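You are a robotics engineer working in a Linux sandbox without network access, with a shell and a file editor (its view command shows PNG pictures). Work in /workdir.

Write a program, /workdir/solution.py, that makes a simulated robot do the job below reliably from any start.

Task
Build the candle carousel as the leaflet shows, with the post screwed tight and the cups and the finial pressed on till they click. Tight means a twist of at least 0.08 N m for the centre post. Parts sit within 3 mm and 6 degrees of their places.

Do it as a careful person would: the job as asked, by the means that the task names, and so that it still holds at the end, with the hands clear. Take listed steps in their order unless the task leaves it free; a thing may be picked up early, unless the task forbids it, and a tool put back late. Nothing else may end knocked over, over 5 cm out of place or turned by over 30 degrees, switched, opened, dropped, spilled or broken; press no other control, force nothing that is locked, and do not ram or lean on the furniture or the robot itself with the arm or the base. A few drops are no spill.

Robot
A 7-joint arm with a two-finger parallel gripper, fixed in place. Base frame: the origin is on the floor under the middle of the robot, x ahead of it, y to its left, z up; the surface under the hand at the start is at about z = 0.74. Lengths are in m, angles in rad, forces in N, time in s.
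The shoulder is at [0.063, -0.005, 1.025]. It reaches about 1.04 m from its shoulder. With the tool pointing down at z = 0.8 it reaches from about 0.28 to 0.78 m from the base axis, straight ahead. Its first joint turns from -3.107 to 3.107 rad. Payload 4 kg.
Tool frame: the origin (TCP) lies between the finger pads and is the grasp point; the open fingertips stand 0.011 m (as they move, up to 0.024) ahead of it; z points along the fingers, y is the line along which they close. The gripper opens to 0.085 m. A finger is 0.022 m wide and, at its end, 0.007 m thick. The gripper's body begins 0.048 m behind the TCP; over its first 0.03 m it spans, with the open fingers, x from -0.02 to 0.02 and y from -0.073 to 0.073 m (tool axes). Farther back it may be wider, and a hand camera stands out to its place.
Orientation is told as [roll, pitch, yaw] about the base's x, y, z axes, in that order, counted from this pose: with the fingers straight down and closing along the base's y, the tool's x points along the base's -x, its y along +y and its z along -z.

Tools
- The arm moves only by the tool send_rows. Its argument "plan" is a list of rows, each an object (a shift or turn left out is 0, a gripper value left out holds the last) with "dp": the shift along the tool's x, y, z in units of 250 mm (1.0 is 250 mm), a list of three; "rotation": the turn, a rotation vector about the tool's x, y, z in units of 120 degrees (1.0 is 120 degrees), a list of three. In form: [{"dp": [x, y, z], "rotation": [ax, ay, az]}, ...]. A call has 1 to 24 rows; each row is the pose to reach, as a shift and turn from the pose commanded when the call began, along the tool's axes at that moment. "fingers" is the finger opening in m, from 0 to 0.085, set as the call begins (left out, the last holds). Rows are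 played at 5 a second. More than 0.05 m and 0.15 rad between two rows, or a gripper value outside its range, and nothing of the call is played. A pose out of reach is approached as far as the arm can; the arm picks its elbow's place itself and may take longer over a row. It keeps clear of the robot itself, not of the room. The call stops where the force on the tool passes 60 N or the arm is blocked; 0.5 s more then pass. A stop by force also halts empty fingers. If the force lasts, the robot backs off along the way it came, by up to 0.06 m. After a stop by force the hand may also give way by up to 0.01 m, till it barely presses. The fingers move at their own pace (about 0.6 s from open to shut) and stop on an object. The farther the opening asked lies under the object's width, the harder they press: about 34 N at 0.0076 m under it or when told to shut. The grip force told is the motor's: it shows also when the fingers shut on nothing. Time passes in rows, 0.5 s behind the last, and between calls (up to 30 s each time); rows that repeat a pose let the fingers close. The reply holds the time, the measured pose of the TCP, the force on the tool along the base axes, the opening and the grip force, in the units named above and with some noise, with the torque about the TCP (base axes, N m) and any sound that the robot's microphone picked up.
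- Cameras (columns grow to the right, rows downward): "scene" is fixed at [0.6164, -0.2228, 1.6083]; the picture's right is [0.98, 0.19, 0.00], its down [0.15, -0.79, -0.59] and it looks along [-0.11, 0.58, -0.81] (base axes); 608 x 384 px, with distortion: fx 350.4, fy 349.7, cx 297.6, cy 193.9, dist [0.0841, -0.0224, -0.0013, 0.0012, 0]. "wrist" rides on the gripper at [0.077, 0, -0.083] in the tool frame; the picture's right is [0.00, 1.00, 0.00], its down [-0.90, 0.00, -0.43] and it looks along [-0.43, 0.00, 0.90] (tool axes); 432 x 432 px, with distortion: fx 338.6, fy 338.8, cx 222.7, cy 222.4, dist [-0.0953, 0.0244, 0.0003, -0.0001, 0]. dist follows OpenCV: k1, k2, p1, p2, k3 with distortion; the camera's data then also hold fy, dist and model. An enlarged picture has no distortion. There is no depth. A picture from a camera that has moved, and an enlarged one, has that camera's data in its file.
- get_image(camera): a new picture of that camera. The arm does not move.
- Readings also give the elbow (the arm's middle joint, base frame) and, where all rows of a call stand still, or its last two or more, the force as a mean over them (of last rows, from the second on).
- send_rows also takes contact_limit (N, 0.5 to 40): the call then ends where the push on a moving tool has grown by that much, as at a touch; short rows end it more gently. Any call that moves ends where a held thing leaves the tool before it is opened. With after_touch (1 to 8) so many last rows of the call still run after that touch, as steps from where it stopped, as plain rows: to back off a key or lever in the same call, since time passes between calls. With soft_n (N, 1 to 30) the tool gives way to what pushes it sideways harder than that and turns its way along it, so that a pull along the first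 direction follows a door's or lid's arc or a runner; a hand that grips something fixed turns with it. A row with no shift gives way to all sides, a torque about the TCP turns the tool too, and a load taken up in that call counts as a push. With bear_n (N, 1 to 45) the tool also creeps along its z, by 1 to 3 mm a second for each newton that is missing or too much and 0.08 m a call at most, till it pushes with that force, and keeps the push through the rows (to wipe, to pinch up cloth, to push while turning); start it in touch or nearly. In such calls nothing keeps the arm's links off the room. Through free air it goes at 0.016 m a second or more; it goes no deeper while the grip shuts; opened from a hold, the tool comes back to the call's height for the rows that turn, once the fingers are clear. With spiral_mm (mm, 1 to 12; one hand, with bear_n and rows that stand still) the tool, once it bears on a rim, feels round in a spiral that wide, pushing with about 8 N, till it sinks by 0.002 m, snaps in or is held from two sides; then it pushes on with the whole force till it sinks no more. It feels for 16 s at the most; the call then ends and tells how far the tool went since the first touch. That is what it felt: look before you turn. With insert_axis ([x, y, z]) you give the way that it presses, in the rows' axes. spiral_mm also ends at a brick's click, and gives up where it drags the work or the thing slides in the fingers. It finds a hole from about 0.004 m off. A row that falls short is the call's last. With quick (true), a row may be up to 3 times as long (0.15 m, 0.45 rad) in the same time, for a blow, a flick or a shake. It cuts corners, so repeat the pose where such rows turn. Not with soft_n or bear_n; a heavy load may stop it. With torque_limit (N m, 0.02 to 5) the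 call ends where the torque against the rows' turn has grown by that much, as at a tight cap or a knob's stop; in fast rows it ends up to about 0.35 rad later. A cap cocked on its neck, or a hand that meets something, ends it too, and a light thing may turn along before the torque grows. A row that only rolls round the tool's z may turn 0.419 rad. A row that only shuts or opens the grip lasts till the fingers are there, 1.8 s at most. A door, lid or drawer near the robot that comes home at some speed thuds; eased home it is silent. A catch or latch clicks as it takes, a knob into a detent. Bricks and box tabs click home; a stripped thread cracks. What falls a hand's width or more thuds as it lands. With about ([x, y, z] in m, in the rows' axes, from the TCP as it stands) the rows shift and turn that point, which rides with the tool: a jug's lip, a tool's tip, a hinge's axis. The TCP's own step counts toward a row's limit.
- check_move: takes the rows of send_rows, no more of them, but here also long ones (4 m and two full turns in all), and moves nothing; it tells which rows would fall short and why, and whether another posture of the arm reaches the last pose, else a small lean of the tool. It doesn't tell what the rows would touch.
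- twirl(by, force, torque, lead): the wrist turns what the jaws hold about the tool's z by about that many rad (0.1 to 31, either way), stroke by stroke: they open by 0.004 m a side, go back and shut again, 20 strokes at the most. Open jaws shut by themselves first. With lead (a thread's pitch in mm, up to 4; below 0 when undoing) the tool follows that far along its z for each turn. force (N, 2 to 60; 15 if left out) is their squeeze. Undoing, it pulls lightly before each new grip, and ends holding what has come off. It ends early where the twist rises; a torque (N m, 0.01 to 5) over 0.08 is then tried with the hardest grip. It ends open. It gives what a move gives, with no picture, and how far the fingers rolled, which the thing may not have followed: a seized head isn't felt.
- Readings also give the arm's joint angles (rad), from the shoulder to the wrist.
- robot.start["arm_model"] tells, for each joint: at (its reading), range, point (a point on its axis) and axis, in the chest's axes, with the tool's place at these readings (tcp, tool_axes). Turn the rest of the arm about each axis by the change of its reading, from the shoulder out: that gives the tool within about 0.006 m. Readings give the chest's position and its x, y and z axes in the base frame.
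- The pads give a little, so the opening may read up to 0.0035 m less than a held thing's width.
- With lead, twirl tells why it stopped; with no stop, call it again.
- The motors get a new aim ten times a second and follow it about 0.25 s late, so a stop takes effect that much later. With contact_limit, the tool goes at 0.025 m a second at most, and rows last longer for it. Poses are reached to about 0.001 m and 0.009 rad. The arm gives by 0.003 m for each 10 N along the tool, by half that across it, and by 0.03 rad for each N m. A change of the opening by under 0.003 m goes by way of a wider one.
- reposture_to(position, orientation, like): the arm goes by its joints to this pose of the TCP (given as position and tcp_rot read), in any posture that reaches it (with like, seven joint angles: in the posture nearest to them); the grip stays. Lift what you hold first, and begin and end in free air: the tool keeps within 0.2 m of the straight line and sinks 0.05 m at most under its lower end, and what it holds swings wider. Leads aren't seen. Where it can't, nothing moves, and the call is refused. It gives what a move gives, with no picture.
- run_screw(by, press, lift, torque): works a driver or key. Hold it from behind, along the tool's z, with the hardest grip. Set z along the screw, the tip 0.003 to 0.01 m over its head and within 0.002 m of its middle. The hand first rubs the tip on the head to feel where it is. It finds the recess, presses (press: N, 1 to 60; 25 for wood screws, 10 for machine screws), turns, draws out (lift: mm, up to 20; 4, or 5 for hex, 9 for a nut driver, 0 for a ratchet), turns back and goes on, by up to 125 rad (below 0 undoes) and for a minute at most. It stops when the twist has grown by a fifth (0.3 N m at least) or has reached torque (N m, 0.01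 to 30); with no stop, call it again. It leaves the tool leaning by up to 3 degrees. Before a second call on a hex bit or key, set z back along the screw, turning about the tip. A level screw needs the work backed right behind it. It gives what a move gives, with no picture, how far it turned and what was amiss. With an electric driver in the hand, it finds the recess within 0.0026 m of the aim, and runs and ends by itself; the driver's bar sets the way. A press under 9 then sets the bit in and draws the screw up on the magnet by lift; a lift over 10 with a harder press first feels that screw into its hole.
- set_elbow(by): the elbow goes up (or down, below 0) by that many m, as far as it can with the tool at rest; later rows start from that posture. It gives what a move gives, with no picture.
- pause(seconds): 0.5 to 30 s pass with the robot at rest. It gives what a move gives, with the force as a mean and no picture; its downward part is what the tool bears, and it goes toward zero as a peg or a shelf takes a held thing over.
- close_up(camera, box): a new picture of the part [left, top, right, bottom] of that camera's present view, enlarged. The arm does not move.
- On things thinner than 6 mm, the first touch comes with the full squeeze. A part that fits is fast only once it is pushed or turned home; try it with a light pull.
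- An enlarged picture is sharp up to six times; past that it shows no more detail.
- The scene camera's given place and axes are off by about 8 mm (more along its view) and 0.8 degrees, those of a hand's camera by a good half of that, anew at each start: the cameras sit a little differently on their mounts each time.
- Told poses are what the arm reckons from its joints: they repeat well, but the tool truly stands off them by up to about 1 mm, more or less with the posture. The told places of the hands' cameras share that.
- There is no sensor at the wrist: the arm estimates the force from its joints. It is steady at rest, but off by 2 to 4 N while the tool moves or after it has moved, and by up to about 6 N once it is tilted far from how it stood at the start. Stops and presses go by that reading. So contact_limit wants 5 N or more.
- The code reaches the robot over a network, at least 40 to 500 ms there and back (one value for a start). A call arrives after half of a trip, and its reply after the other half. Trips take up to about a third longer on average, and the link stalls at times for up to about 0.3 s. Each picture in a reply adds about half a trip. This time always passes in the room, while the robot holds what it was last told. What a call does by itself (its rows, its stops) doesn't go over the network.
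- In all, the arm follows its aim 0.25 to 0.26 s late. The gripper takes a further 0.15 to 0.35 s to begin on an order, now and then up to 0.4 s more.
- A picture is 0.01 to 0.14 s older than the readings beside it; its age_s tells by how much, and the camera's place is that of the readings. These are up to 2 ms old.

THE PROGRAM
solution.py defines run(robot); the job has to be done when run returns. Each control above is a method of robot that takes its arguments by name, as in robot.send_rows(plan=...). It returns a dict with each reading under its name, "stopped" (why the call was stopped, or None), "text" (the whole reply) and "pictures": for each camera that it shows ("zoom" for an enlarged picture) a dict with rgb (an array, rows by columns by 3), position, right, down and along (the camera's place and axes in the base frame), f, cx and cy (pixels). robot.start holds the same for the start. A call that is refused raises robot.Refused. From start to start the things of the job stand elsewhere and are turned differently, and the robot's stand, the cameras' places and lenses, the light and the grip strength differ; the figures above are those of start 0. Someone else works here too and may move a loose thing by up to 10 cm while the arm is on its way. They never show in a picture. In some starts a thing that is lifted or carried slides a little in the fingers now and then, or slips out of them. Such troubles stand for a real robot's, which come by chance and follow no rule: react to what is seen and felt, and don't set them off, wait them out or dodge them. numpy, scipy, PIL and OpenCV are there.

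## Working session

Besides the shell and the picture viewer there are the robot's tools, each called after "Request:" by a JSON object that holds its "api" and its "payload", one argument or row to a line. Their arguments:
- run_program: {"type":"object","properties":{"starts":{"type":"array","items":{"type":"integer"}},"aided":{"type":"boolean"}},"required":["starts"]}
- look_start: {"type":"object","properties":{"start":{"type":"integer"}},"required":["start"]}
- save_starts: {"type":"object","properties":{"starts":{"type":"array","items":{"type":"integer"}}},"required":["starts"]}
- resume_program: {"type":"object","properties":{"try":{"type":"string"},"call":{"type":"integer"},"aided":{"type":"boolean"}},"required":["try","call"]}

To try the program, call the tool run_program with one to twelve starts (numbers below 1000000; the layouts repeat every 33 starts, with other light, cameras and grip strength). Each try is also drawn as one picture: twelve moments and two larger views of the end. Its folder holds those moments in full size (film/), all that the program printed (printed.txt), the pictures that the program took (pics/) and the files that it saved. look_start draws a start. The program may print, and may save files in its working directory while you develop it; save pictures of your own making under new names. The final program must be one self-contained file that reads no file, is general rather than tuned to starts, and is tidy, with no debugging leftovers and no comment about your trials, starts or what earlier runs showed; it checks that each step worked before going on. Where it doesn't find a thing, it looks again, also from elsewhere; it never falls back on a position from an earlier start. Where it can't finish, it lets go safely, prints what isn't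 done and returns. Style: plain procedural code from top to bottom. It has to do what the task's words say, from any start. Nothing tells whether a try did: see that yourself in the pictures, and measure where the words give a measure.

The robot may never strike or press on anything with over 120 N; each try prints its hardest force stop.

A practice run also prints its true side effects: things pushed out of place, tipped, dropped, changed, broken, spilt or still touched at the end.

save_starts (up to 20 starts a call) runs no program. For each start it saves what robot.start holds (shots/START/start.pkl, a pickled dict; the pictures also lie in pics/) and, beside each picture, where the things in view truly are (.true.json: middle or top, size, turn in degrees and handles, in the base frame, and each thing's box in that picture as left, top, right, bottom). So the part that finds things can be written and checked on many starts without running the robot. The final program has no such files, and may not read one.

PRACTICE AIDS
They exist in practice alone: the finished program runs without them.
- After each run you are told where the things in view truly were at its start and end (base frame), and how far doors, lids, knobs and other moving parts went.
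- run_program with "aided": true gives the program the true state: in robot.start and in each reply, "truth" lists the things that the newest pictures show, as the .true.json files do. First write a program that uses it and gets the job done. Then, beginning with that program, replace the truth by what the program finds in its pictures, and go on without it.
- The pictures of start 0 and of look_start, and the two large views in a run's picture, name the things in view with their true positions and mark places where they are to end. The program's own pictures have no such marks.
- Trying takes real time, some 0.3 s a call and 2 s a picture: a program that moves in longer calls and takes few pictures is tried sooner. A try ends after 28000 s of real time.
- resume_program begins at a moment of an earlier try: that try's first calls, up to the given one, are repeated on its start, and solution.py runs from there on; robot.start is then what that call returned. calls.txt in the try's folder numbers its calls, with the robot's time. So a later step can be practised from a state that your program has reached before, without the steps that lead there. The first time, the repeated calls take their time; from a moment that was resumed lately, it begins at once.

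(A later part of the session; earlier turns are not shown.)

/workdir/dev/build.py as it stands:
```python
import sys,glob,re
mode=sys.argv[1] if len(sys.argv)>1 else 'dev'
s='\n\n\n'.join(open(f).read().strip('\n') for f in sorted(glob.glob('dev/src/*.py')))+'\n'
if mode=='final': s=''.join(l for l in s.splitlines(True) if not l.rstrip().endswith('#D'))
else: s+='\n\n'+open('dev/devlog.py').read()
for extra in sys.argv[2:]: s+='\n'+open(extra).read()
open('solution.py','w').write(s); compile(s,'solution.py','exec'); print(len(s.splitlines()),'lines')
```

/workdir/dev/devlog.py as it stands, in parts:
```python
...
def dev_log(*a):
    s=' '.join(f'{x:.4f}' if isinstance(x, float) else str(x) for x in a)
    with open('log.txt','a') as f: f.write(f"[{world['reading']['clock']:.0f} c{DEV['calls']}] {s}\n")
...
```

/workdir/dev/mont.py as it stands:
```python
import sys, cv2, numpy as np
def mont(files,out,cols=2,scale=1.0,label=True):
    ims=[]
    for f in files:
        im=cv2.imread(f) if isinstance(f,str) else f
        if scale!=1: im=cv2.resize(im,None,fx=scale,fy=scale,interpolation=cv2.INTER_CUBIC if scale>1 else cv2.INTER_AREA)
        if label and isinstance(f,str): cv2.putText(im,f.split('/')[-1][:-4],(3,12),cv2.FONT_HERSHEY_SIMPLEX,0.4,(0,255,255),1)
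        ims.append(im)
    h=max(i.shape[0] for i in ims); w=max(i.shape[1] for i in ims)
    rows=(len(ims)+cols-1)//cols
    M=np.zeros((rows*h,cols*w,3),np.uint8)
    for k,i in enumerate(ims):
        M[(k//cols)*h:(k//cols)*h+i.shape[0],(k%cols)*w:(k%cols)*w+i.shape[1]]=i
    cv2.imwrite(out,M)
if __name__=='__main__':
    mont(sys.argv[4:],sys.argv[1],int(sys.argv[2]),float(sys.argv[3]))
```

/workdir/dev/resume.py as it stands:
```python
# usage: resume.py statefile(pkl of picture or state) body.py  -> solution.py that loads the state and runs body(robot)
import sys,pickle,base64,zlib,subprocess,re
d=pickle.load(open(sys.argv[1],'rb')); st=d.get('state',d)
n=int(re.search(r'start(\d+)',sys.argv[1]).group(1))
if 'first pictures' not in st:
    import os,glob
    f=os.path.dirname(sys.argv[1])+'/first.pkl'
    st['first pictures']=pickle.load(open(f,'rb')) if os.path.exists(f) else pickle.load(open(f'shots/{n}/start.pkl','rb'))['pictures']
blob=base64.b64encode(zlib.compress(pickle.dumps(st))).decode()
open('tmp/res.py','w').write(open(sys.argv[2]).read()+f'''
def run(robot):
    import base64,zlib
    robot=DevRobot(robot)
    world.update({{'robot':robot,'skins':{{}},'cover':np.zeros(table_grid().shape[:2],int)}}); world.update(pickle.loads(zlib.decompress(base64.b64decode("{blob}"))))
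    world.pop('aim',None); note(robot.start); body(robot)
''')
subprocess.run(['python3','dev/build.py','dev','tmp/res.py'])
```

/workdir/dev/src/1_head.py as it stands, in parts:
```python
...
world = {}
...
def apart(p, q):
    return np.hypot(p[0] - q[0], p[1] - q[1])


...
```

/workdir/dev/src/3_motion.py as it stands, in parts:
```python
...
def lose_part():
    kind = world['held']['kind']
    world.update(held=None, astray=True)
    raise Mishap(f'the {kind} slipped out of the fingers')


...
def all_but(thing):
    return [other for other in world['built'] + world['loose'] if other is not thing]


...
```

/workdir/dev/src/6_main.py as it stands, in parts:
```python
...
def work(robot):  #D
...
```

```bash
cd /workdir; cat > tmp/body.py <<'E'
def body(robot):
    for k,v in {'bumps':np.zeros((0,3)),'empty spots':[],'astray':True,'fast':False}.items(): world.setdefault(k,v)
    for t in all_but(None): t.setdefault('sure',True)
    work(robot)
E
python3 dev/resume.py runs/016_start19/v085.pkl tmp/body.py
```

```text
1854 lines
```

Request:
{"api": "resume_program", "payload": {
  "try": "016_start19",
  "call": 236,
  "aided": true
}}

```text
start 19: the program ran to its end; ended at 718 s after 176 calls; force stops 0; side effects: none; picture: runs/017_start19/film.png
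truly, at the start (base frame, m): carousel foot middle [0.574, 0.331, 0.754], turned 155.0 degrees; tealight middle [0.364, 0.345, 0.749], turned 125.0 degrees; tealight middle [0.304, 0.625, 0.749], turned 124.0 degrees; tealight middle [0.435, 0.221, 0.749], turned -158.0 degrees; carousel fan middle [0.889, 0.107, 0.783], turned -52.0 degrees; hanging drop middle [0.511, 0.09, 0.777], turned -37.0 degrees; hanging drop middle [0.547, 0.063, 0.777], turned -37.0 degrees; hanging drop middle [0.583, 0.035, 0.778], turned -37.0 degrees; brass cup middle [0.502, 0.603, 0.752], turned 113.0 degrees; brass cup middle [0.412, 0.412, 0.752], turned 166.0 degrees; brass cup middle [0.413, 0.568, 0.752], turned -75.0 degrees; centre post middle [0.804, 0.238, 0.822], turned -52.0 degrees; flame finial middle [0.698, -0.012, 0.758], turned 14.0 degrees
truly, at the end (base frame, m): carousel foot middle [0.574, 0.331, 0.754], turned 155.0 degrees; tealight middle [0.543, 0.377, 0.781], turned 146.0 degrees; tealight middle [0.551, 0.281, 0.781], turned 175.0 degrees; tealight middle [0.631, 0.335, 0.781], turned 132.0 degrees; carousel fan middle [0.559, 0.33, 0.898], turned -84.0 degrees; hanging drop middle [0.61, 0.409, 0.87], turned 88.0 degrees; hanging drop middle [0.488, 0.323, 0.869], turned -14.0 degrees; hanging drop middle [0.625, 0.261, 0.87], turned 74.0 degrees; brass cup middle [0.551, 0.28, 0.768], turned 129.0 degrees; brass cup middle [0.542, 0.377, 0.768], turned -159.0 degrees; brass cup middle [0.63, 0.336, 0.768], turned -55.0 degrees; centre post middle [0.574, 0.331, 0.826], turned -28.0 degrees; flame finial middle [0.574, 0.331, 0.93], turned 20.0 degrees; drop block middle [0.547, 0.063, 0.757], turned -37.0 degrees; leaflet middle [0.82, 0.496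, 0.873], turned -46.0 degrees
The carousel is built.
```

```bash
cd /workdir; cat > dev/l.sh <<'E'
#!/bin/bash
# l.sh run start from-regex to-regex
awk "/$3/{p=1} p{print} p&&/$4/{exit}" runs/$(printf %03d $1)_start$2/log.txt | grep -v -E "centred|free z|row [0-9]+: touch w| held \[" | awk '/examined/{if(++n%3) next} {print}' | sed -E 's/ q \[.*//; s/np.float64//g; s/ yaw [-0-9.]+//g; s/ sc 0.00//; s/ +/ /g; s/^\[[0-9]+ (c[0-9]+)\]/\1/' | cut -c1-170
E
bash dev/l.sh 17 19 . "STEP drop"; grep FINAL runs/017*/log.txt; python3 dev/mont.py tmp/a.png 5 0.6 $(ls runs/017_start19/*.jpg | grep -E "examined|near|gripped|in_hand" | head -10)
```

```text
c0 >> 0.93 times; it has an f, cx and cy of its own w 0.0000 g 33.4000
c4 v0 carousel foot [575. 331.3 741. ] slant 0.0 m 0.66 |T d [1. 0.3 1. ] tilt 0 moved [ 0.44 -0.15 -0.02] 0.0deg
c6 v1 find fan fan [574.7 331.3 876.4] slant 0.6 m 0.96 |T d [15.9 1.4 0.4] tilt 1 moved [0.3 0.16 0.08] 0.1deg
c7 v2 seated finial [575.9 330.7 917. ] slant 3.7 sc -0.00 m 0.27 |T d [-232.3 191.7 185.9] tilt 93 moved [ 0.95 -0.66 -4.49] 3.7deg
c9 v3 seated finial [576. 330.3 920.1] slant 1.8 m 0.27 |T d [-231.6 191.3 189.1] tilt 93 moved [ 1.38 -0.61 -7.61] 1.8deg
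c11 v4 seated finial [574.6 330.9 913.9] slant 2.0 sc -0.00 m 0.29 |T d [-232.6 192.5 182.9] tilt 93 moved [-0.71 0.22 -1.46] 2.0deg
c13 v5 seated finial [575.2 332.1 915.8] slant 1.1 sc -0.00 m 0.33 |T d [-232. 192.8 184.8] tilt 93 moved [ 0.29 0.55 -3.33] 1.1deg
c19 survey -0.0891 1.0565 leaflet (array([0.75, 0.43, 0.74]), (0.767944870877505)) missing []
c19 drop [510.8 92. 746. ] slant 0.0 sc 0.63 m 0.95 |T d [-0.2 2. 0.5] tilt 0
c19 drop [547.1 64.7 746. ] slant 0.0 sc 0.64 m 0.90 |T d [0.1 1.7 0.5] tilt 0
c19 drop [584.8 35.6 746. ] slant 0.0 sc 0.60 m 0.62 |T d [ 1.8 0.6 -0.5] tilt 2
c19 finial [806.7 148.7 740. ] slant 0.0 sc 0.59 m 0.84 |T d [-0.3 9.7 9. ] tilt 93
c19 STEP finial 0 cpu 6.3829
c19 grip -0.0043 roll -1.0055 tilt 0.6000 0.0196 True
c21 v9 wide finial [802.6 146.1 740. ] slant 0.0 sc 0.73 m 0.58 |T d [-4.4 7.1 9. ] tilt 93 moved [-3.89 2.95 0. ] 0.0deg
c21 grip 0.0007 roll -0.3185 tilt 0.1500 0.0196 True
c24 v10 near finial [803.1 146.8 740. ] slant 0.0 sc 0.73 m 0.27 |T d [-3.9 7.8 9. ] tilt 93 moved [ 0.48 -0.67 0. ] 0.0deg
c30 v13 examined finial [797.1 153.5 750.6] slant 93.1 sc 0.88 m 0.98 |T d [ 0.4 -0.2 0.7] tilt 93 moved [ 9.12 -1.08 -10.63] 93.1deg
c30 grip -0.0052 roll 0.5968 tilt 0.3200 0.0360 False
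c33 v14 near finial [797.1 153.5 750.6] slant 93.3 sc 0.88 m 1.00 |T d [ 0.4 -0.1 0.6] tilt 93 moved [ 0.03 -0.05 -0.02] 0.3deg
c37 v15 gripped finial [797.7 153. 750.5] slant 91.5 sc 0.88 m 0.94 |T d [0.7 0. 0.1] tilt 90 moved [0.18 0.85 0.12] 2.2deg
c39 v16 in hand finial [797.1 153.1 790.1] slant 90.8 m 0.98 |T d [ 0.2 -0.8 -1.1] tilt 89 moved [-0.31 0.02 1.03] 0.7deg
c39 v16 locked finial [797.3 153.2 790.6] slant 90.8 m 0.98 |T d [ 0.4 -0.7 -0.7] tilt 89 moved [-0.09 0.03 0.56] 0.8deg
c39 PRINT set down -0.0141 [0.68 0.14 0.77] 0.0000
c41 v17 in hand finial [679.9 158.5 789.1] slant 90.8 m 0.98 |T d [-0.5 0.5 -1.2] tilt 89 moved [-0.91 -0.16 1.04] 0.6deg
c41 v17 locked finial [680.9 158.6 790.1] slant 91.4 m 0.98 |T d [ 0.2 0.6 -0.3] tilt 89 moved [ 0.1 -0.21 -0.02] 0.4deg
c50 v20 examined finial [681.4 157.9 750.4] slant 92.9 sc 0.87 m 0.93 |T d [ 0.2 -0. 0.5] tilt 93 moved [-0.47 0.27 -0.04] 2.1deg
c50 grip 0.0145 roll 2.3125 tilt 1.0000 0.0196 False
c53 v21 near finial [681.7 157.7 750.4] slant 92.9 sc 0.87 m 0.97 |T d [ 0.5 -0.3 0.5] tilt 93 moved [-0.25 0.24 0.01] 0.1deg
c57 v22 gripped finial [681.6 157.5 750.3] slant 92.6 sc 0.87 m 0.79 |T d [ 0.2 0.6 -0.5] tilt 93 moved [-0.13 -0.05 0.03] 0.8deg
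c59 v23 in hand finial [682.2 157.7 789.3] slant 91.8 m 0.89 |T d [-0.1 0.7 -1.3] tilt 93 moved [0.09 0.23 1.22] 0.9deg
c59 v23 locked finial [682.2 157.7 789.4] slant 91.5 m 0.89 |T d [-0.1 0.7 -1.1] tilt 93 moved [0.01 0.22 1.12] 1.2deg
c59 adj finial [0. 0.27 0.86] [ 0. -1.15 -0.24]
c59 PRINT set down 0.0158 [0.32 0.35 0.77] -0.5989
c61 v24 in hand finial [320.2 340.1 780.2] slant 1.4 m 0.89 |T d [ 0. -0.3 -0.8] tilt 2 moved [ 0.03 -0.2 -0.08] 1.4deg
c61 v24 locked finial [320.1 340.5 780.3] slant 1.8 m 0.89 |T d [-0. -0.1 -0.7] tilt 2 moved [ 0.42 -0.25 -0.17] 1.8deg
c70 v27 examined finial [320.4 341.1 740.2] slant 0.1 sc 0.78 m 0.96 |T d [0.3 0.1 0.2] tilt 0 moved [-0.83 -0.74 0.44] 0.4deg
c70 grip 0.0150 roll -1.9020 tilt 0.0000 0.0196 True
c72 v28 wide finial [320.3 341. 740.1] slant 0.0 sc 0.72 m 0.86 |T d [0.3 0. 0.1] tilt 0 moved [0.02 0.07 0.05] 0.1deg
c72 grip 0.0150 roll -1.9024 tilt 0.0000 0.0196 True
c74 v29 near finial [320.4 341. 740.1] slant 0.1 sc 0.72 m 0.98 |T d [ 0.4 -0. 0.1] tilt 0 moved [ 0.07 -0.01 0. ] 0.1deg
c78 v30 gripped finial [320.4 340.8 740.1] slant 0.2 sc 0.72 m 0.70 |T d [ 0.5 -0.2 0.1] tilt 1 moved [0.15 0.03 0.03] 0.2deg
c79 placing 0.0152 roll -1.4666 tilt 0.0032
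c81 v31 in hand finial [574. 332.1 958.6] slant 1.5 m 0.93 |T d [-1.2 1.5 -1.4] tilt 1 moved [-1.32 0.1 1.62] 1.5deg
c81 v31 locked finial [574.7 331.2 960.7] slant 1.1 m 0.93 |T d [0.1 0.1 0.7] tilt 1 moved [-0.15 0.1 -0.48] 1.0deg
c82 v32 fan fan [574.7 331.4 876.2] slant 0.6 m 0.92 |T d [15.9 1.6 0.2] tilt 1 moved [-0.08 -0.07 0.18] 0.1deg
c82 placing 0.0153 roll -1.4669 tilt 0.0032
c84 v33 in hand finial [574. 333.2 928.5] slant 1.4 m 0.92 |T d [-1.2 1.6 -1.5] tilt 1 moved [-0.9 0.31 1.9 ] 1.5deg
c84 v33 locked finial [574.6 332.6 930. ] slant 0.5 m 0.92 |T d [-0.3 0.6 -0. ] tilt 1 moved [-0.02 0.24 0.37] 0.4deg
c85 v34 fan fan [574.4 331.5 875.9] slant 0.6 m 0.94 |T d [15.6 1.6 -0.1] tilt 1 moved [-0.23 0.12 0.27] 0.2deg
c85 placing 0.0153 roll -1.4670 tilt 0.0032
c87 >> heard: snap w 0.0195 g 43.8000
c87 lowered: gap -0.2994 off [-0.02 -0.06] F [-1.7, -1.3, 9.5]
c90 v35 seated finial [574.7 331.6 912.3] slant 0.1 sc 0.89 m 0.93 |T d [-0.3 0.6 0.3] tilt 0 moved [-0.04 0.2 0.2 ] 0.1deg
c90 STEP drop 0 cpu 34.1189
[716 c175] FINAL 0.0189 0.2913
```

View /workdir/tmp/a.png

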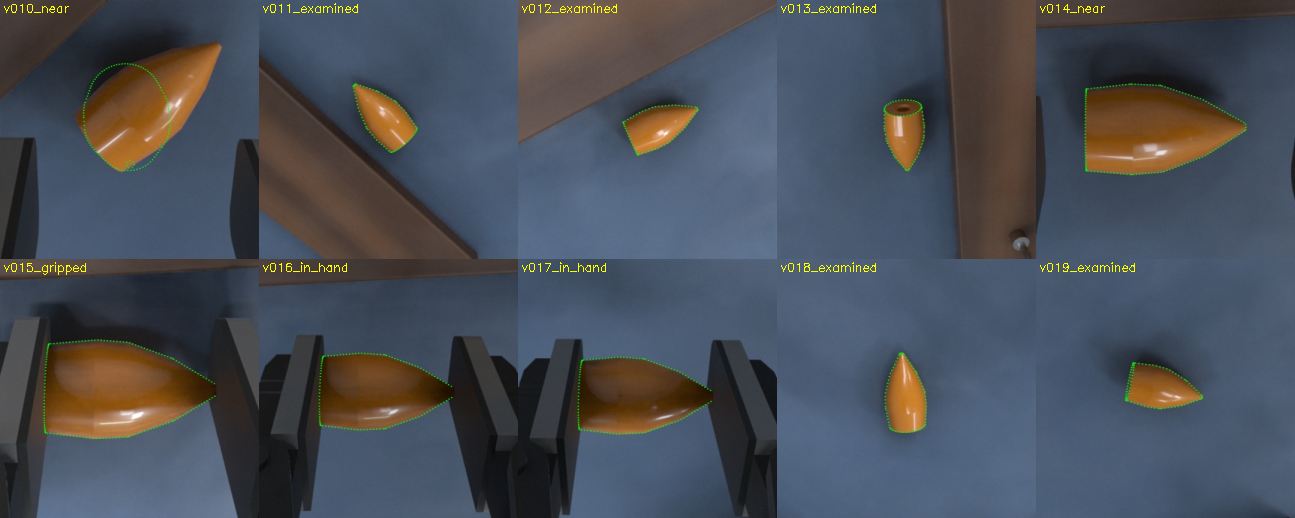

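```bash
cd /workdir; cat > dev/slip.py <<'E'
# practice only: lets go of each kind of part once while it is carried
SLIP_KINDS=['post','cup','tealight','fan','finial','drop','drop']
_play=play
def play(poses, **options):
    held=world['held']
    if held and held['kind'] in SLIP_KINDS and len(poses)>5 and not options and apart(poses[0][0],poses[-1][0])>0.08 and not held['home'].get('beside',np.zeros(0)).ndim==2:
        rng=np.random.default_rng(int(world['reading']['clock']*1000))
        SLIP_KINDS.remove(held['kind'])
        k=int(rng.integers(1,len(poses)-2))
        _play(poses[:k]); world['held']=None
        dev_log('PRINT FORCED SLIP',held['kind'],k,len(poses))
        _play(poses[k:k+4],fingers=held['width']+0.012)
        world['held']=held; lose_part()
    return _play(poses, **options)
E
python3 dev/build.py dev dev/slip.py
```

```text
1858 lines
```

Request:
{"api": "run_program", "payload": {
  "starts": [35,37,38,41,45,47],
  "aided": true
}}

```text
start 35: the program ran to its end; ended at 4 s after 29 calls; force stops 0; side effects: none; picture: runs/018_start35/film.png
truly, at the start (base frame, m): carousel foot middle [0.442, -0.067, 0.754], turned 99.0 degrees; tealight middle [0.33, 0.115, 0.749], turned 127.0 degrees; tealight middle [0.64, 0.202, 0.749], turned -7.0 degrees; tealight middle [0.529, 0.112, 0.749], turned 42.0 degrees; carousel fan middle [0.603, -0.406, 0.783], turned -92.0 degrees; hanging drop middle [0.431, -0.296, 0.777], turned -66.0 degrees; hanging drop middle [0.449, -0.338, 0.777], turned -66.0 degrees; hanging drop middle [0.467, -0.379, 0.778], turned -66.0 degrees; brass cup middle [0.531, 0.203, 0.752], turned 66.0 degrees; brass cup middle [0.444, 0.236, 0.752], turned -142.0 degrees; brass cup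 middle [0.632, -0.102, 0.752], turned -41.0 degrees; centre post middle [0.622, -0.251, 0.822], turned -92.0 degrees; flame finial middle [0.435, -0.232, 0.758], turned -177.0 degrees
truly, at the end (base frame, m): carousel foot middle [0.442, -0.067, 0.754], turned 99.0 degrees; tealight middle [0.33, 0.115, 0.749], turned 127.0 degrees; tealight middle [0.64, 0.202, 0.749], turned -7.0 degrees; tealight middle [0.529, 0.112, 0.749], turned 42.0 degrees; carousel fan middle [0.603, -0.406, 0.783], turned -92.0 degrees; hanging drop middle [0.431, -0.296, 0.777], turned -66.0 degrees; hanging drop middle [0.449, -0.338, 0.777], turned -66.0 degrees; hanging drop middle [0.467, -0.379, 0.778], turned -66.0 degrees; brass cup middle [0.531, 0.203, 0.752], turned 66.0 degrees; brass cup middle [0.444, 0.236, 0.752], turned -142.0 degrees; brass cup middle [0.632, -0.102, 0.752], turned -41.0 degrees; centre post middle [0.622, -0.251, 0.822], turned -92.0 degrees; flame finial middle [0.435, -0.232, 0.758], turned -177.0 degrees
Trying again: 0.0851 is not a number from 0 to 0.085
Trying again: 0.0851 is not a number from 0 to 0.085
Trying again: 0.0851 is not a number from 0 to 0.085
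Trying again: 0.0851 is not a number from 0 to 0.085
Trying again: 0.0851 is not a number from 0 to 0.085
Trying again: 0.0851 is not a number from 0 to 0.085
Trying again: 0.0851 is not a number from 0 to 0.085
Trying again: 0.0851 is not a number from 0 to 0.085
Trying again: 0.0851 is not a number from 0 to 0.085
Trying again: 0.0851 is not a number from 0 to 0.085
Trying again: 0.0851 is not a number from 0 to 0.085
Trying again: 0.0851 is not a number from 0 to 0.085
Trying again: 0.0851 is not a number from 0 to 0.085
Trying again: 0.0851 is not a number from 0 to 0.085
Not done: post 1, cup 1, cup 2, cup 3, tealight 1, tealight 2, tealight 3, fan 1, finial 1, drop 1, drop 2, drop 3; 0.0851 is not a number from 0 to 0.085.

start 37: the program ran to its end; ended at 1536 s after 737 calls; force stops 0; side effects: none; picture: runs/018_start37/film.png
truly, at the start (base frame, m): carousel foot middle [0.534, 0.426, 0.754], turned -135.0 degrees; tealight middle [0.406, 0.259, 0.749], turned -17.0 degrees; tealight middle [0.324, 0.619, 0.749], turned 20.0 degrees; tealight middle [0.27, 0.675, 0.749], turned 71.0 degrees; carousel fan middle [0.791, 0.148, 0.783], turned -43.0 degrees; hanging drop middle [0.504, 0.255, 0.777], turned -45.0 degrees; hanging drop middle [0.536, 0.223, 0.777], turned -45.0 degrees; hanging drop middle [0.568, 0.191, 0.778], turned -45.0 degrees; brass cup middle [0.502, 0.604, 0.752], turned 49.0 degrees; brass cup middle [0.37, 0.464, 0.752], turned -74.0 degrees; brass cup middle [0.191, 0.63, 0.752], turned -155.0 degrees; centre post middle [0.689, 0.266, 0.822], turned -43.0 degrees; flame finial middle [0.484, 0.141, 0.758], turned 127.0 degrees
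truly, at the end (base frame, m): carousel foot middle [0.534, 0.426, 0.754], turned -135.0 degrees; tealight middle [0.451, 0.328, 0.749], turned -88.0 degrees; tealight middle [0.549, 0.481, 0.781], turned 65.0 degrees; tealight middle [0.481, 0.412, 0.781], turned 86.0 degrees; carousel fan middle [0.791, 0.148, 0.783], turned -43.0 degrees; hanging drop middle [0.504, 0.255, 0.777], turned -45.0 degrees; hanging drop middle [0.536, 0.223, 0.777], turned -45.0 degrees; hanging drop middle [0.568, 0.191, 0.778], turned -45.0 degrees; brass cup middle [0.48, 0.412, 0.768], turned 78.0 degrees; brass cup middle [0.574, 0.386, 0.768], turned -103.0 degrees; brass cup middle [0.549, 0.48, 0.768], turned -125.0 degrees; centre post middle [0.534, 0.426, 0.826], turned 0.0 degrees; flame finial middle [0.484, 0.141, 0.758], turned 127.0 degrees
Trying again: the post slipped out of the fingers
Trying again: the cup slipped out of the fingers
Trying again: the tealight slipped out of the fingers
Trying again: no tealight is to be seen
Trying again: no tealight is to be seen
Trying again: no tealight is to be seen
Trying again: no tealight is to be seen
Trying again: no tealight is to be seen
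Trying again: no tealight is to be seen
Trying again: no tealight is to be seen
Trying again: no tealight is to be seen
Trying again: no tealight is to be seen
Trying again: no tealight is to be seen
Trying again: no tealight is to be seen
Not done: tealight 3, fan 1, finial 1, drop 1, drop 2, drop 3; no tealight is to be seen.

start 38: the program ran to its end; ended at 4 s after 29 calls; force stops 0; side effects: none; picture: runs/018_start38/film.png
truly, at the start (base frame, m): carousel foot middle [0.529, 0.375, 0.754], turned -38.0 degrees; tealight middle [0.199, 0.556, 0.749], turned -43.0 degrees; tealight middle [0.327, 0.215, 0.749], turned -119.0 degrees; tealight middle [0.392, 0.274, 0.749], turned 138.0 degrees; carousel fan middle [0.814, 0.132, 0.783], turned -39.0 degrees; hanging drop middle [0.464, 0.214, 0.777], turned -46.0 degrees; hanging drop middle [0.495, 0.181, 0.777], turned -46.0 degrees; hanging drop middle [0.527, 0.148, 0.778], turned -46.0 degrees; brass cup middle [0.423, 0.489, 0.752], turned -80.0 degrees; brass cup middle [0.195, 0.375, 0.752], turned 82.0 degrees; brass cup middle [0.293, 0.457, 0.752], turned 144.0 degrees; centre post middle [0.702, 0.24, 0.822], turned -39.0 degrees; flame finial middle [0.693, 0.081, 0.758], turned -81.0 degrees
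truly, at the end (base frame, m): carousel foot middle [0.529, 0.375, 0.754], turned -38.0 degrees; tealight middle [0.199, 0.556, 0.749], turned -43.0 degrees; tealight middle [0.327, 0.215, 0.749], turned -119.0 degrees; tealight middle [0.392, 0.274, 0.749], turned 138.0 degrees; carousel fan middle [0.814, 0.132, 0.783], turned -39.0 degrees; hanging drop middle [0.464, 0.214, 0.777], turned -46.0 degrees; hanging drop middle [0.495, 0.181, 0.777], turned -46.0 degrees; hanging drop middle [0.527, 0.148, 0.778], turned -46.0 degrees; brass cup middle [0.423, 0.489, 0.752], turned -80.0 degrees; brass cup middle [0.195, 0.375, 0.752], turned 82.0 degrees; brass cup middle [0.293, 0.457, 0.752], turned 144.0 degrees; centre post middle [0.702, 0.24, 0.822], turned -39.0 degrees; flame finial middle [0.693, 0.081, 0.758], turned -81.0 degrees
Trying again: 0.0851 is not a number from 0 to 0.085
Trying again: 0.0851 is not a number from 0 to 0.085
Trying again: 0.0851 is not a number from 0 to 0.085
Trying again: 0.0851 is not a number from 0 to 0.085
Trying again: 0.0851 is not a number from 0 to 0.085
Trying again: 0.0851 is not a number from 0 to 0.085
Trying again: 0.0851 is not a number from 0 to 0.085
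Trying again: 0.0851 is not a number from 0 to 0.085
Trying again: 0.0851 is not a number from 0 to 0.085
Trying again: 0.0851 is not a number from 0 to 0.085
Trying again: 0.0851 is not a number from 0 to 0.085
Trying again: 0.0851 is not a number from 0 to 0.085
Trying again: 0.0851 is not a number from 0 to 0.085
Trying again: 0.0851 is not a number from 0 to 0.085
Not done: post 1, cup 1, cup 2, cup 3, tealight 1, tealight 2, tealight 3, fan 1, finial 1, drop 1, drop 2, drop 3; 0.0851 is not a number from 0 to 0.085.

start 41: the program ran to its end; ended at 3 s after 29 calls; force stops 0; side effects: none; picture: runs/018_start41/film.png
truly, at the start (base frame, m): carousel foot middle [0.536, -0.016, 0.754], turned -109.0 degrees; tealight middle [0.468, 0.128, 0.749], turned 178.0 degrees; tealight middle [0.326, 0.11, 0.749], turned 56.0 degrees; tealight middle [0.406, 0.233, 0.749], turned -152.0 degrees; carousel fan middle [0.596, -0.444, 0.783], turned -80.0 degrees; hanging drop middle [0.448, -0.174, 0.777], turned -110.0 degrees; hanging drop middle [0.432, -0.216, 0.777], turned -110.0 degrees; hanging drop middle [0.416, -0.259, 0.778], turned -110.0 degrees; brass cup middle [0.332, -0.063, 0.752], turned -128.0 degrees; brass cup middle [0.653, 0.263, 0.752], turned 42.0 degrees; brass cup middle [0.604, 0.356, 0.752], turned -145.0 degrees; centre post middle [0.584, -0.289, 0.822], turned -80.0 degrees; flame finial middle [0.614, -0.193, 0.758], turned -175.0 degrees; leaflet middle [0.807, -0.004, 0.873], turned -92.0 degrees
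truly, at the end (base frame, m): carousel foot middle [0.536, -0.016, 0.754], turned -109.0 degrees; tealight middle [0.468, 0.128, 0.749], turned 178.0 degrees; tealight middle [0.326, 0.11, 0.749], turned 56.0 degrees; tealight middle [0.406, 0.233, 0.749], turned -152.0 degrees; carousel fan middle [0.596, -0.444, 0.783], turned -80.0 degrees; hanging drop middle [0.448, -0.174, 0.777], turned -110.0 degrees; hanging drop middle [0.432, -0.216, 0.777], turned -110.0 degrees; hanging drop middle [0.416, -0.259, 0.778], turned -110.0 degrees; brass cup middle [0.332, -0.063, 0.752], turned -128.0 degrees; brass cup middle [0.653, 0.263, 0.752], turned 42.0 degrees; brass cup middle [0.604, 0.356, 0.752], turned -145.0 degrees; centre post middle [0.584, -0.289, 0.822], turned -80.0 degrees; flame finial middle [0.614, -0.193, 0.758], turned -175.0 degrees; leaflet middle [0.807, -0.004, 0.873], turned -92.0 degrees
Trying again: 0.0853 is not a number from 0 to 0.085
Trying again: 0.0853 is not a number from 0 to 0.085
Trying again: 0.0853 is not a number from 0 to 0.085
Trying again: 0.0853 is not a number from 0 to 0.085
Trying again: 0.0853 is not a number from 0 to 0.085
Trying again: 0.0853 is not a number from 0 to 0.085
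Trying again: 0.0853 is not a number from 0 to 0.085
Trying again: 0.0853 is not a number from 0 to 0.085
Trying again: 0.0853 is not a number from 0 to 0.085
Trying again: 0.0853 is not a number from 0 to 0.085
Trying again: 0.0853 is not a number from 0 to 0.085
Trying again: 0.0853 is not a number from 0 to 0.085
Trying again: 0.0853 is not a number from 0 to 0.085
Trying again: 0.0853 is not a number from 0 to 0.085
Not done: post 1, cup 1, cup 2, cup 3, tealight 1, tealight 2, tealight 3, fan 1, finial 1, drop 1, drop 2, drop 3; 0.0853 is not a number from 0 to 0.085.

start 45: the program ran to its end; ended at 11 s after 29 calls; force stops 0; side effects: none; picture: runs/018_start45/film.png
truly, at the start (base frame, m): carousel foot middle [0.45, 0.333, 0.754], turned -48.0 degrees; tealight middle [0.486, 0.522, 0.749], turned -38.0 degrees; tealight middle [0.255, 0.378, 0.749], turned 76.0 degrees; tealight middle [0.337, 0.428, 0.749], turned -104.0 degrees; carousel fan middle [0.771, 0.124, 0.783], turned -27.0 degrees; hanging drop middle [0.51, 0.113, 0.777], turned -15.0 degrees; hanging drop middle [0.553, 0.101, 0.777], turned -15.0 degrees; hanging drop middle [0.597, 0.088, 0.778], turned -15.0 degrees; brass cup middle [0.386, 0.49, 0.752], turned 79.0 degrees; brass cup middle [0.547, 0.427, 0.752], turned 36.0 degrees; brass cup middle [0.277, 0.577, 0.752], turned -103.0 degrees; centre post middle [0.639, 0.207, 0.822], turned -27.0 degrees; flame finial middle [0.66, 0.363, 0.758], turned -72.0 degrees; drop block middle [0.553, 0.101, 0.757], turned -15.0 degrees; leaflet middle [0.704, 0.506, 0.873], turned -46.0 degrees
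truly, at the end (base frame, m): carousel foot middle [0.45, 0.333, 0.754], turned -48.0 degrees; tealight middle [0.486, 0.522, 0.749], turned -38.0 degrees; tealight middle [0.255, 0.378, 0.749], turned 76.0 degrees; tealight middle [0.337, 0.428, 0.749], turned -104.0 degrees; carousel fan middle [0.771, 0.124, 0.783], turned -27.0 degrees; hanging drop middle [0.51, 0.113, 0.777], turned -15.0 degrees; hanging drop middle [0.553, 0.101, 0.777], turned -15.0 degrees; hanging drop middle [0.597, 0.088, 0.778], turned -15.0 degrees; brass cup middle [0.386, 0.49, 0.752], turned 79.0 degrees; brass cup middle [0.547, 0.427, 0.752], turned 36.0 degrees; brass cup middle [0.277, 0.577, 0.752], turned -103.0 degrees; centre post middle [0.639, 0.207, 0.822], turned -27.0 degrees; flame finial middle [0.66, 0.363, 0.758], turned -72.0 degrees; drop block middle [0.553, 0.101, 0.757], turned -15.0 degrees
Trying again: 0.0852 is not a number from 0 to 0.085
Trying again: 0.0852 is not a number from 0 to 0.085
Trying again: 0.0852 is not a number from 0 to 0.085
Trying again: 0.0852 is not a number from 0 to 0.085
Trying again: 0.0852 is not a number from 0 to 0.085
Trying again: 0.0852 is not a number from 0 to 0.085
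Trying again: 0.0852 is not a number from 0 to 0.085
Trying again: 0.0852 is not a number from 0 to 0.085
Trying again: 0.0852 is not a number from 0 to 0.085
Trying again: 0.0852 is not a number from 0 to 0.085
Trying again: 0.0852 is not a number from 0 to 0.085
Trying again: 0.0852 is not a number from 0 to 0.085
Trying again: 0.0852 is not a number from 0 to 0.085
Trying again: 0.0852 is not a number from 0 to 0.085
Not done: post 1, cup 1, cup 2, cup 3, tealight 1, tealight 2, tealight 3, fan 1, finial 1, drop 1, drop 2, drop 3; 0.0852 is not a number from 0 to 0.085.

start 47: the program ran to its end; ended at 2038 s after 861 calls; force stops 0; side effects: none; picture: runs/018_start47/film.png
truly, at the start (base frame, m): carousel foot middle [0.506, 0.305, 0.754], turned -54.0 degrees; tealight middle [0.427, 0.514, 0.749], turned -118.0 degrees; tealight middle [0.261, 0.355, 0.749], turned 168.0 degrees; tealight middle [0.468, 0.461, 0.749], turned -115.0 degrees; carousel fan middle [0.76, 0.107, 0.783], turned -49.0 degrees; hanging drop middle [0.558, 0.116, 0.777], turned -54.0 degrees; hanging drop middle [0.584, 0.079, 0.777], turned -54.0 degrees; hanging drop middle [0.61, 0.042, 0.778], turned -54.0 degrees; brass cup middle [0.318, 0.228, 0.752], turned -28.0 degrees; brass cup middle [0.252, 0.535, 0.752], turned 141.0 degrees; brass cup middle [0.379, 0.443, 0.752], turned -136.0 degrees; centre post middle [0.67, 0.234, 0.822], turned -49.0 degrees; flame finial middle [0.449, 0.134, 0.758], turned -50.0 degrees; drop block middle [0.584, 0.08, 0.757], turned -54.0 degrees; peg board middle [0.732, 0.162, 0.76], turned -49.0 degrees; leaflet middle [0.669, 0.554, 0.873], turned -48.0 degrees
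truly, at the end (base frame, m): carousel foot middle [0.505, 0.303, 0.754], turned -54.0 degrees; tealight middle [0.427, 0.514, 0.749], turned -118.0 degrees; tealight middle [0.261, 0.355, 0.749], turned 168.0 degrees; tealight middle [0.468, 0.461, 0.749], turned -115.0 degrees; carousel fan middle [0.76, 0.107, 0.783], turned -49.0 degrees; hanging drop middle [0.558, 0.116, 0.777], turned -54.0 degrees; hanging drop middle [0.584, 0.08, 0.777], turned -54.0 degrees; hanging drop middle [0.61, 0.042, 0.778], turned -54.0 degrees; brass cup middle [0.512, 0.349, 0.773], turned -151.0 degrees; brass cup middle [0.545, 0.329, 0.789], turned 166.0 degrees; brass cup middle [0.55, 0.336, 0.768], turned -116.0 degrees; centre post middle [0.505, 0.303, 0.826], turned 16.0 degrees; flame finial middle [0.449, 0.134, 0.758], turned -50.0 degrees; wooden lid middle [0.388, 0.904, 0.819], turned -37.0 degrees; wooden lid middle [0.437, 0.819, 0.819], turned -51.0 degrees; candle middle [0.388, 0.904, 0.78], turned -37.0 degrees
Trying again: the post slipped out of the fingers
Trying again: the cup slipped out of the fingers
Trying again: the cup does not click
Trying again: the cup is not where it was
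Trying again: the cup is not where it was
Trying again: the arm did not get where it was sent
Trying again: the arm did not get where it was sent
Trying again: the cup cannot be taken
Trying again: the cup cannot be taken
Trying again: the arm did not get where it was sent
Trying again: the arm did not get where it was sent
Trying again: the arm did not get where it was sent
Trying again: the cup is not where it was
Trying again: the cup is not where it was
Not done: cup 2, cup 3, tealight 1, tealight 2, tealight 3, fan 1, finial 1, drop 1, drop 2, drop 3; the cup is not where it was.
```

```bash
cd /workdir; bash dev/l.sh 18 47 "FORCED SLIP cup" "does not click" | grep -v -E "^c[0-9]+ (drop|tealight|fan|finial) |placing|locked" | cut -c1-130 | head -40; grep -E "PRINT|examined" runs/018_start37/log.txt | awk '/examined/{if(++n%3) next} {print}' | sed -E 's/ yaw [-0-9.]+//g; s/ moved.*//' | head -12; ls runs/018_start37/*mishap* | head -4; ls runs/018_start47/*mishap* | head -5
```

```text
c174 PRINT FORCED SLIP cup 12 20
c175 >> heard: thud w 0.0577 g 0.1000
c175 PRINT Trying again: the cup slipped out of the fingers
c180 v70 carousel foot [506.2 306. 740.6] slant 0.0 m 0.91 |T d [0.2 0.9 0.6] tilt 0 moved [-0.51 0.06 -0.02] 0.0deg
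c180 v70 refound foot [506.2 306. 740.6] slant 0.0 m 0.00 |T d [0.2 1. 0.6] tilt 0
c181 v71 seated cup [549.3 339.2 753.1] slant 4.7 sc -0.03 m 0.13 |T d [37.3 -6.7 -2.9] tilt 0 moved [-0.62 1.92 3.49] 4.7deg
c183 v72 seated cup [551.5 339.1 757.9] slant 0.6 sc -0.02 m 0.10 |T d [38.6 -6.9 1.9] tilt 0 moved [ 0.02 -0.2 -1.26] 0.6deg
c185 v73 seated cup [551.5 338.8 754.4] slant 0.3 sc -0.01 m 0.08 |T d [38.4 -7.2 -1.6] tilt 0 moved [-0.06 0.33 2.23] 0.3deg
c187 v74 seated cup [549.9 338.7 765.6] slant 2.8 sc -0.03 m 0.11 |T d [37.4 -7. 9.6] tilt 0 moved [ 0.92 -1.18 -9.01] 2.8deg
c193 survey -0.1856 1.4932 leaflet (array([0.6 , 0.49, 0.74]), (0.767944870877505)) missing ['drop']
c193 cup [251.4 535.7 740. ] slant 0.0 sc 0.94 m 0.86 |T d [-0.6 0.7 0. ] tilt 0
c193 cup [377.2 443.4 740. ] slant 0.0 sc 0.83 m 0.94 |T d [-1.8 0.4 -0. ] tilt 0
c193 cup [514.3 350. 740. ] slant 0.0 sc 0.72 m 1.00 |T d [ 1.3 4. -16. ] tilt 0
c207 survey -0.1856 1.4932 leaflet (array([0.6 , 0.49, 0.74]), (0.767944870877505)) missing []
c207 cup [251.4 535.7 740. ] slant 0.0 sc 0.94 m 0.86 |T d [-0.6 0.7 0. ] tilt 0
c207 cup [377.2 443.4 740. ] slant 0.0 sc 0.83 m 0.94 |T d [-1.8 0.4 -0. ] tilt 0
c207 cup [514.3 350. 740. ] slant 0.0 sc 0.72 m 1.00 |T d [ 1.3 4. -16. ] tilt 0
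c207 STEP cup 0 cpu 91.7419
c207 grip 0.0122 roll -1.4367 tilt 0.0000 0.0450 True
c209 v85 wide cup [378.8 443.3 740. ] slant 0.1 sc 0.94 m 0.95 |T d [-0.2 0.3 -0. ] tilt 0 moved [ 1.44 -0.65 0.01] 0.1deg
c209 grip 0.0122 roll -1.4305 tilt 0.0000 0.0450 True
c211 v86 near cup [378.6 443.2 740. ] slant 0.1 sc 0.94 m 0.99 |T d [-0.4 0.2 -0. ] tilt 0 moved [-0.09 0.18 0.01] 0.0deg
c215 v87 gripped cup [378.9 443.6 740. ] slant 0.1 sc 0.94 m 0.93 |T d [-0.1 0.6 -0. ] tilt 0 moved [ 0.05 -0.48 -0. ] 0.0deg
c218 v88 in hand cup [551.3 339.2 804. ] slant 0.3 m 0.90 |T d [0.4 1.1 0. ] tilt 0 moved [-0.05 -0.11 -0.06] 0.2deg
c219 v89 seat foot [506.3 305.7 740.6] slant 0.0 m 0.95 |T d [0.3 0.7 0.6] tilt 0 moved [ 0.15 0.23 -0.04] 0.0deg
c221 v90 in hand cup [551. 339.2 773.9] slant 0.3 m 0.89 |T d [ 0.1 1.2 -0.1] tilt 0 moved [-0.19 -0.12 0.01] 0.1deg
c222 v91 seat foot [506.3 305.7 740.7] slant 0.0 m 0.98 |T d [0.3 0.7 0.7] tilt 0 moved [ 0.04 0.02 -0.08] 0.0deg
c225 lowered: gap 3.9274 off [ 4.31 -0.24] F [1.0, -1.7, 14.2]
c231 thumb [0.77 0.86 7.03] [1.0, -1.0, 2.3] False
c233 PRINT Trying again: the cup does not click
[60 c30] PRINT FORCED SLIP post 1 9
[62 c31] PRINT Trying again: the post slipped out of the fingers
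[109 c55]   v23 examined post [661.6 304.1 750.5] slant 83.2 sc 0.86 m 0.70 |T d [-0.2  1.3 -1.3] tilt 84
[135 c64] PRINT set down 0.0154 [0.25 0.45 0.81] -0.6458
[160 c75]   v30 examined post [238.3 460.4 738.9] slant 0.1 sc 0.55 m 0.92 |T d [-0.6  0.4 -1.1] tilt 0
[338 c109] PRINT FORCED SLIP cup 4 11
[340 c110] PRINT Trying again: the cup slipped out of the fingers
[486 c192]   v71 examined cup [462.8 475.1 753.2] slant 65.6 sc 0.93 m 0.92 |T d [-0.8 -0.1 -1.8] tilt 66
[561 c226] PRINT FORCED SLIP tealight 4 15
[562 c227] PRINT Trying again: the tealight slipped out of the fingers
[707 c316] PRINT Trying again: no tealight is to be seen
[786 c357] PRINT Trying again: no tealight is to be seen
runs/018_start37/v012_mishap.jpg
runs/018_start37/v042_mishap.jpg
runs/018_start37/v082_mishap.jpg
runs/018_start37/v122_mishap.jpg
runs/018_start47/v021_mishap.jpg
runs/018_start47/v069_mishap.jpg
runs/018_start47/v092_mishap.jpg
runs/018_start47/v120_mishap.jpg
runs/018_start47/v143_mishap.jpg
```

```bash
cd /workdir; a=runs/018_start37; b=runs/018_start47; python3 dev/mont.py tmp/a.png 4 0.75 $a/v023_exam*jpg $a/v071_exam*jpg $a/v082_mishap.jpg $(ls $a/v09[1-4]*jpg | head -3) $b/v089_seat.jpg $b/v092_mishap.jpg; grep -E "stopped|short|reach" $b/log.txt | grep -v "touch" | sed -E 's/ q \[.*//' | cut -c1-220 | head -8; grep -B3 -m2 "did not get" $b/log.txt | cut -c1-200
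```

```text
[445 c161]   >> fingers rolled: 6.859 | strokes: 5 | stopped: the twist at the wrist rose to the torque asked for w 0.0191 g 0.1000
[915 c391]     finial [448.2 136.  740. ] yaw 0.0 slant 0.0 sc 0.64 m 0.94 |T d [-0.8  2.  -0. ] yaw -50.0 tilt 0
[915 c391] STEP cup 1 cpu 169.2802 q [-0.07  0.21  0.34  1.65 -0.16  0.64  0.14]
[915 c391]   grip -0.1005 roll -0.9912 tilt 0.0000 0.0450 True
[925 c392] PRINT Trying again: the arm did not get where it was sent
--
[1010 c435]   grip -0.1005 roll 0.9902 tilt 0.0000 0.0450 True
[1012 c437]   v184 near cup [516.8 344.8 740.1] yaw -0.0 slant 0.0 sc 0.70 m 0.17 |T d [  3.8  -6.2 -20.9] yaw -149.0 tilt 52 moved [-0.17  0.15 -0.  ] 0.0deg
[1012 c437]   free z 1.7829 cup
[1016 c438] PRINT Trying again: the arm did not get where it was sent
```

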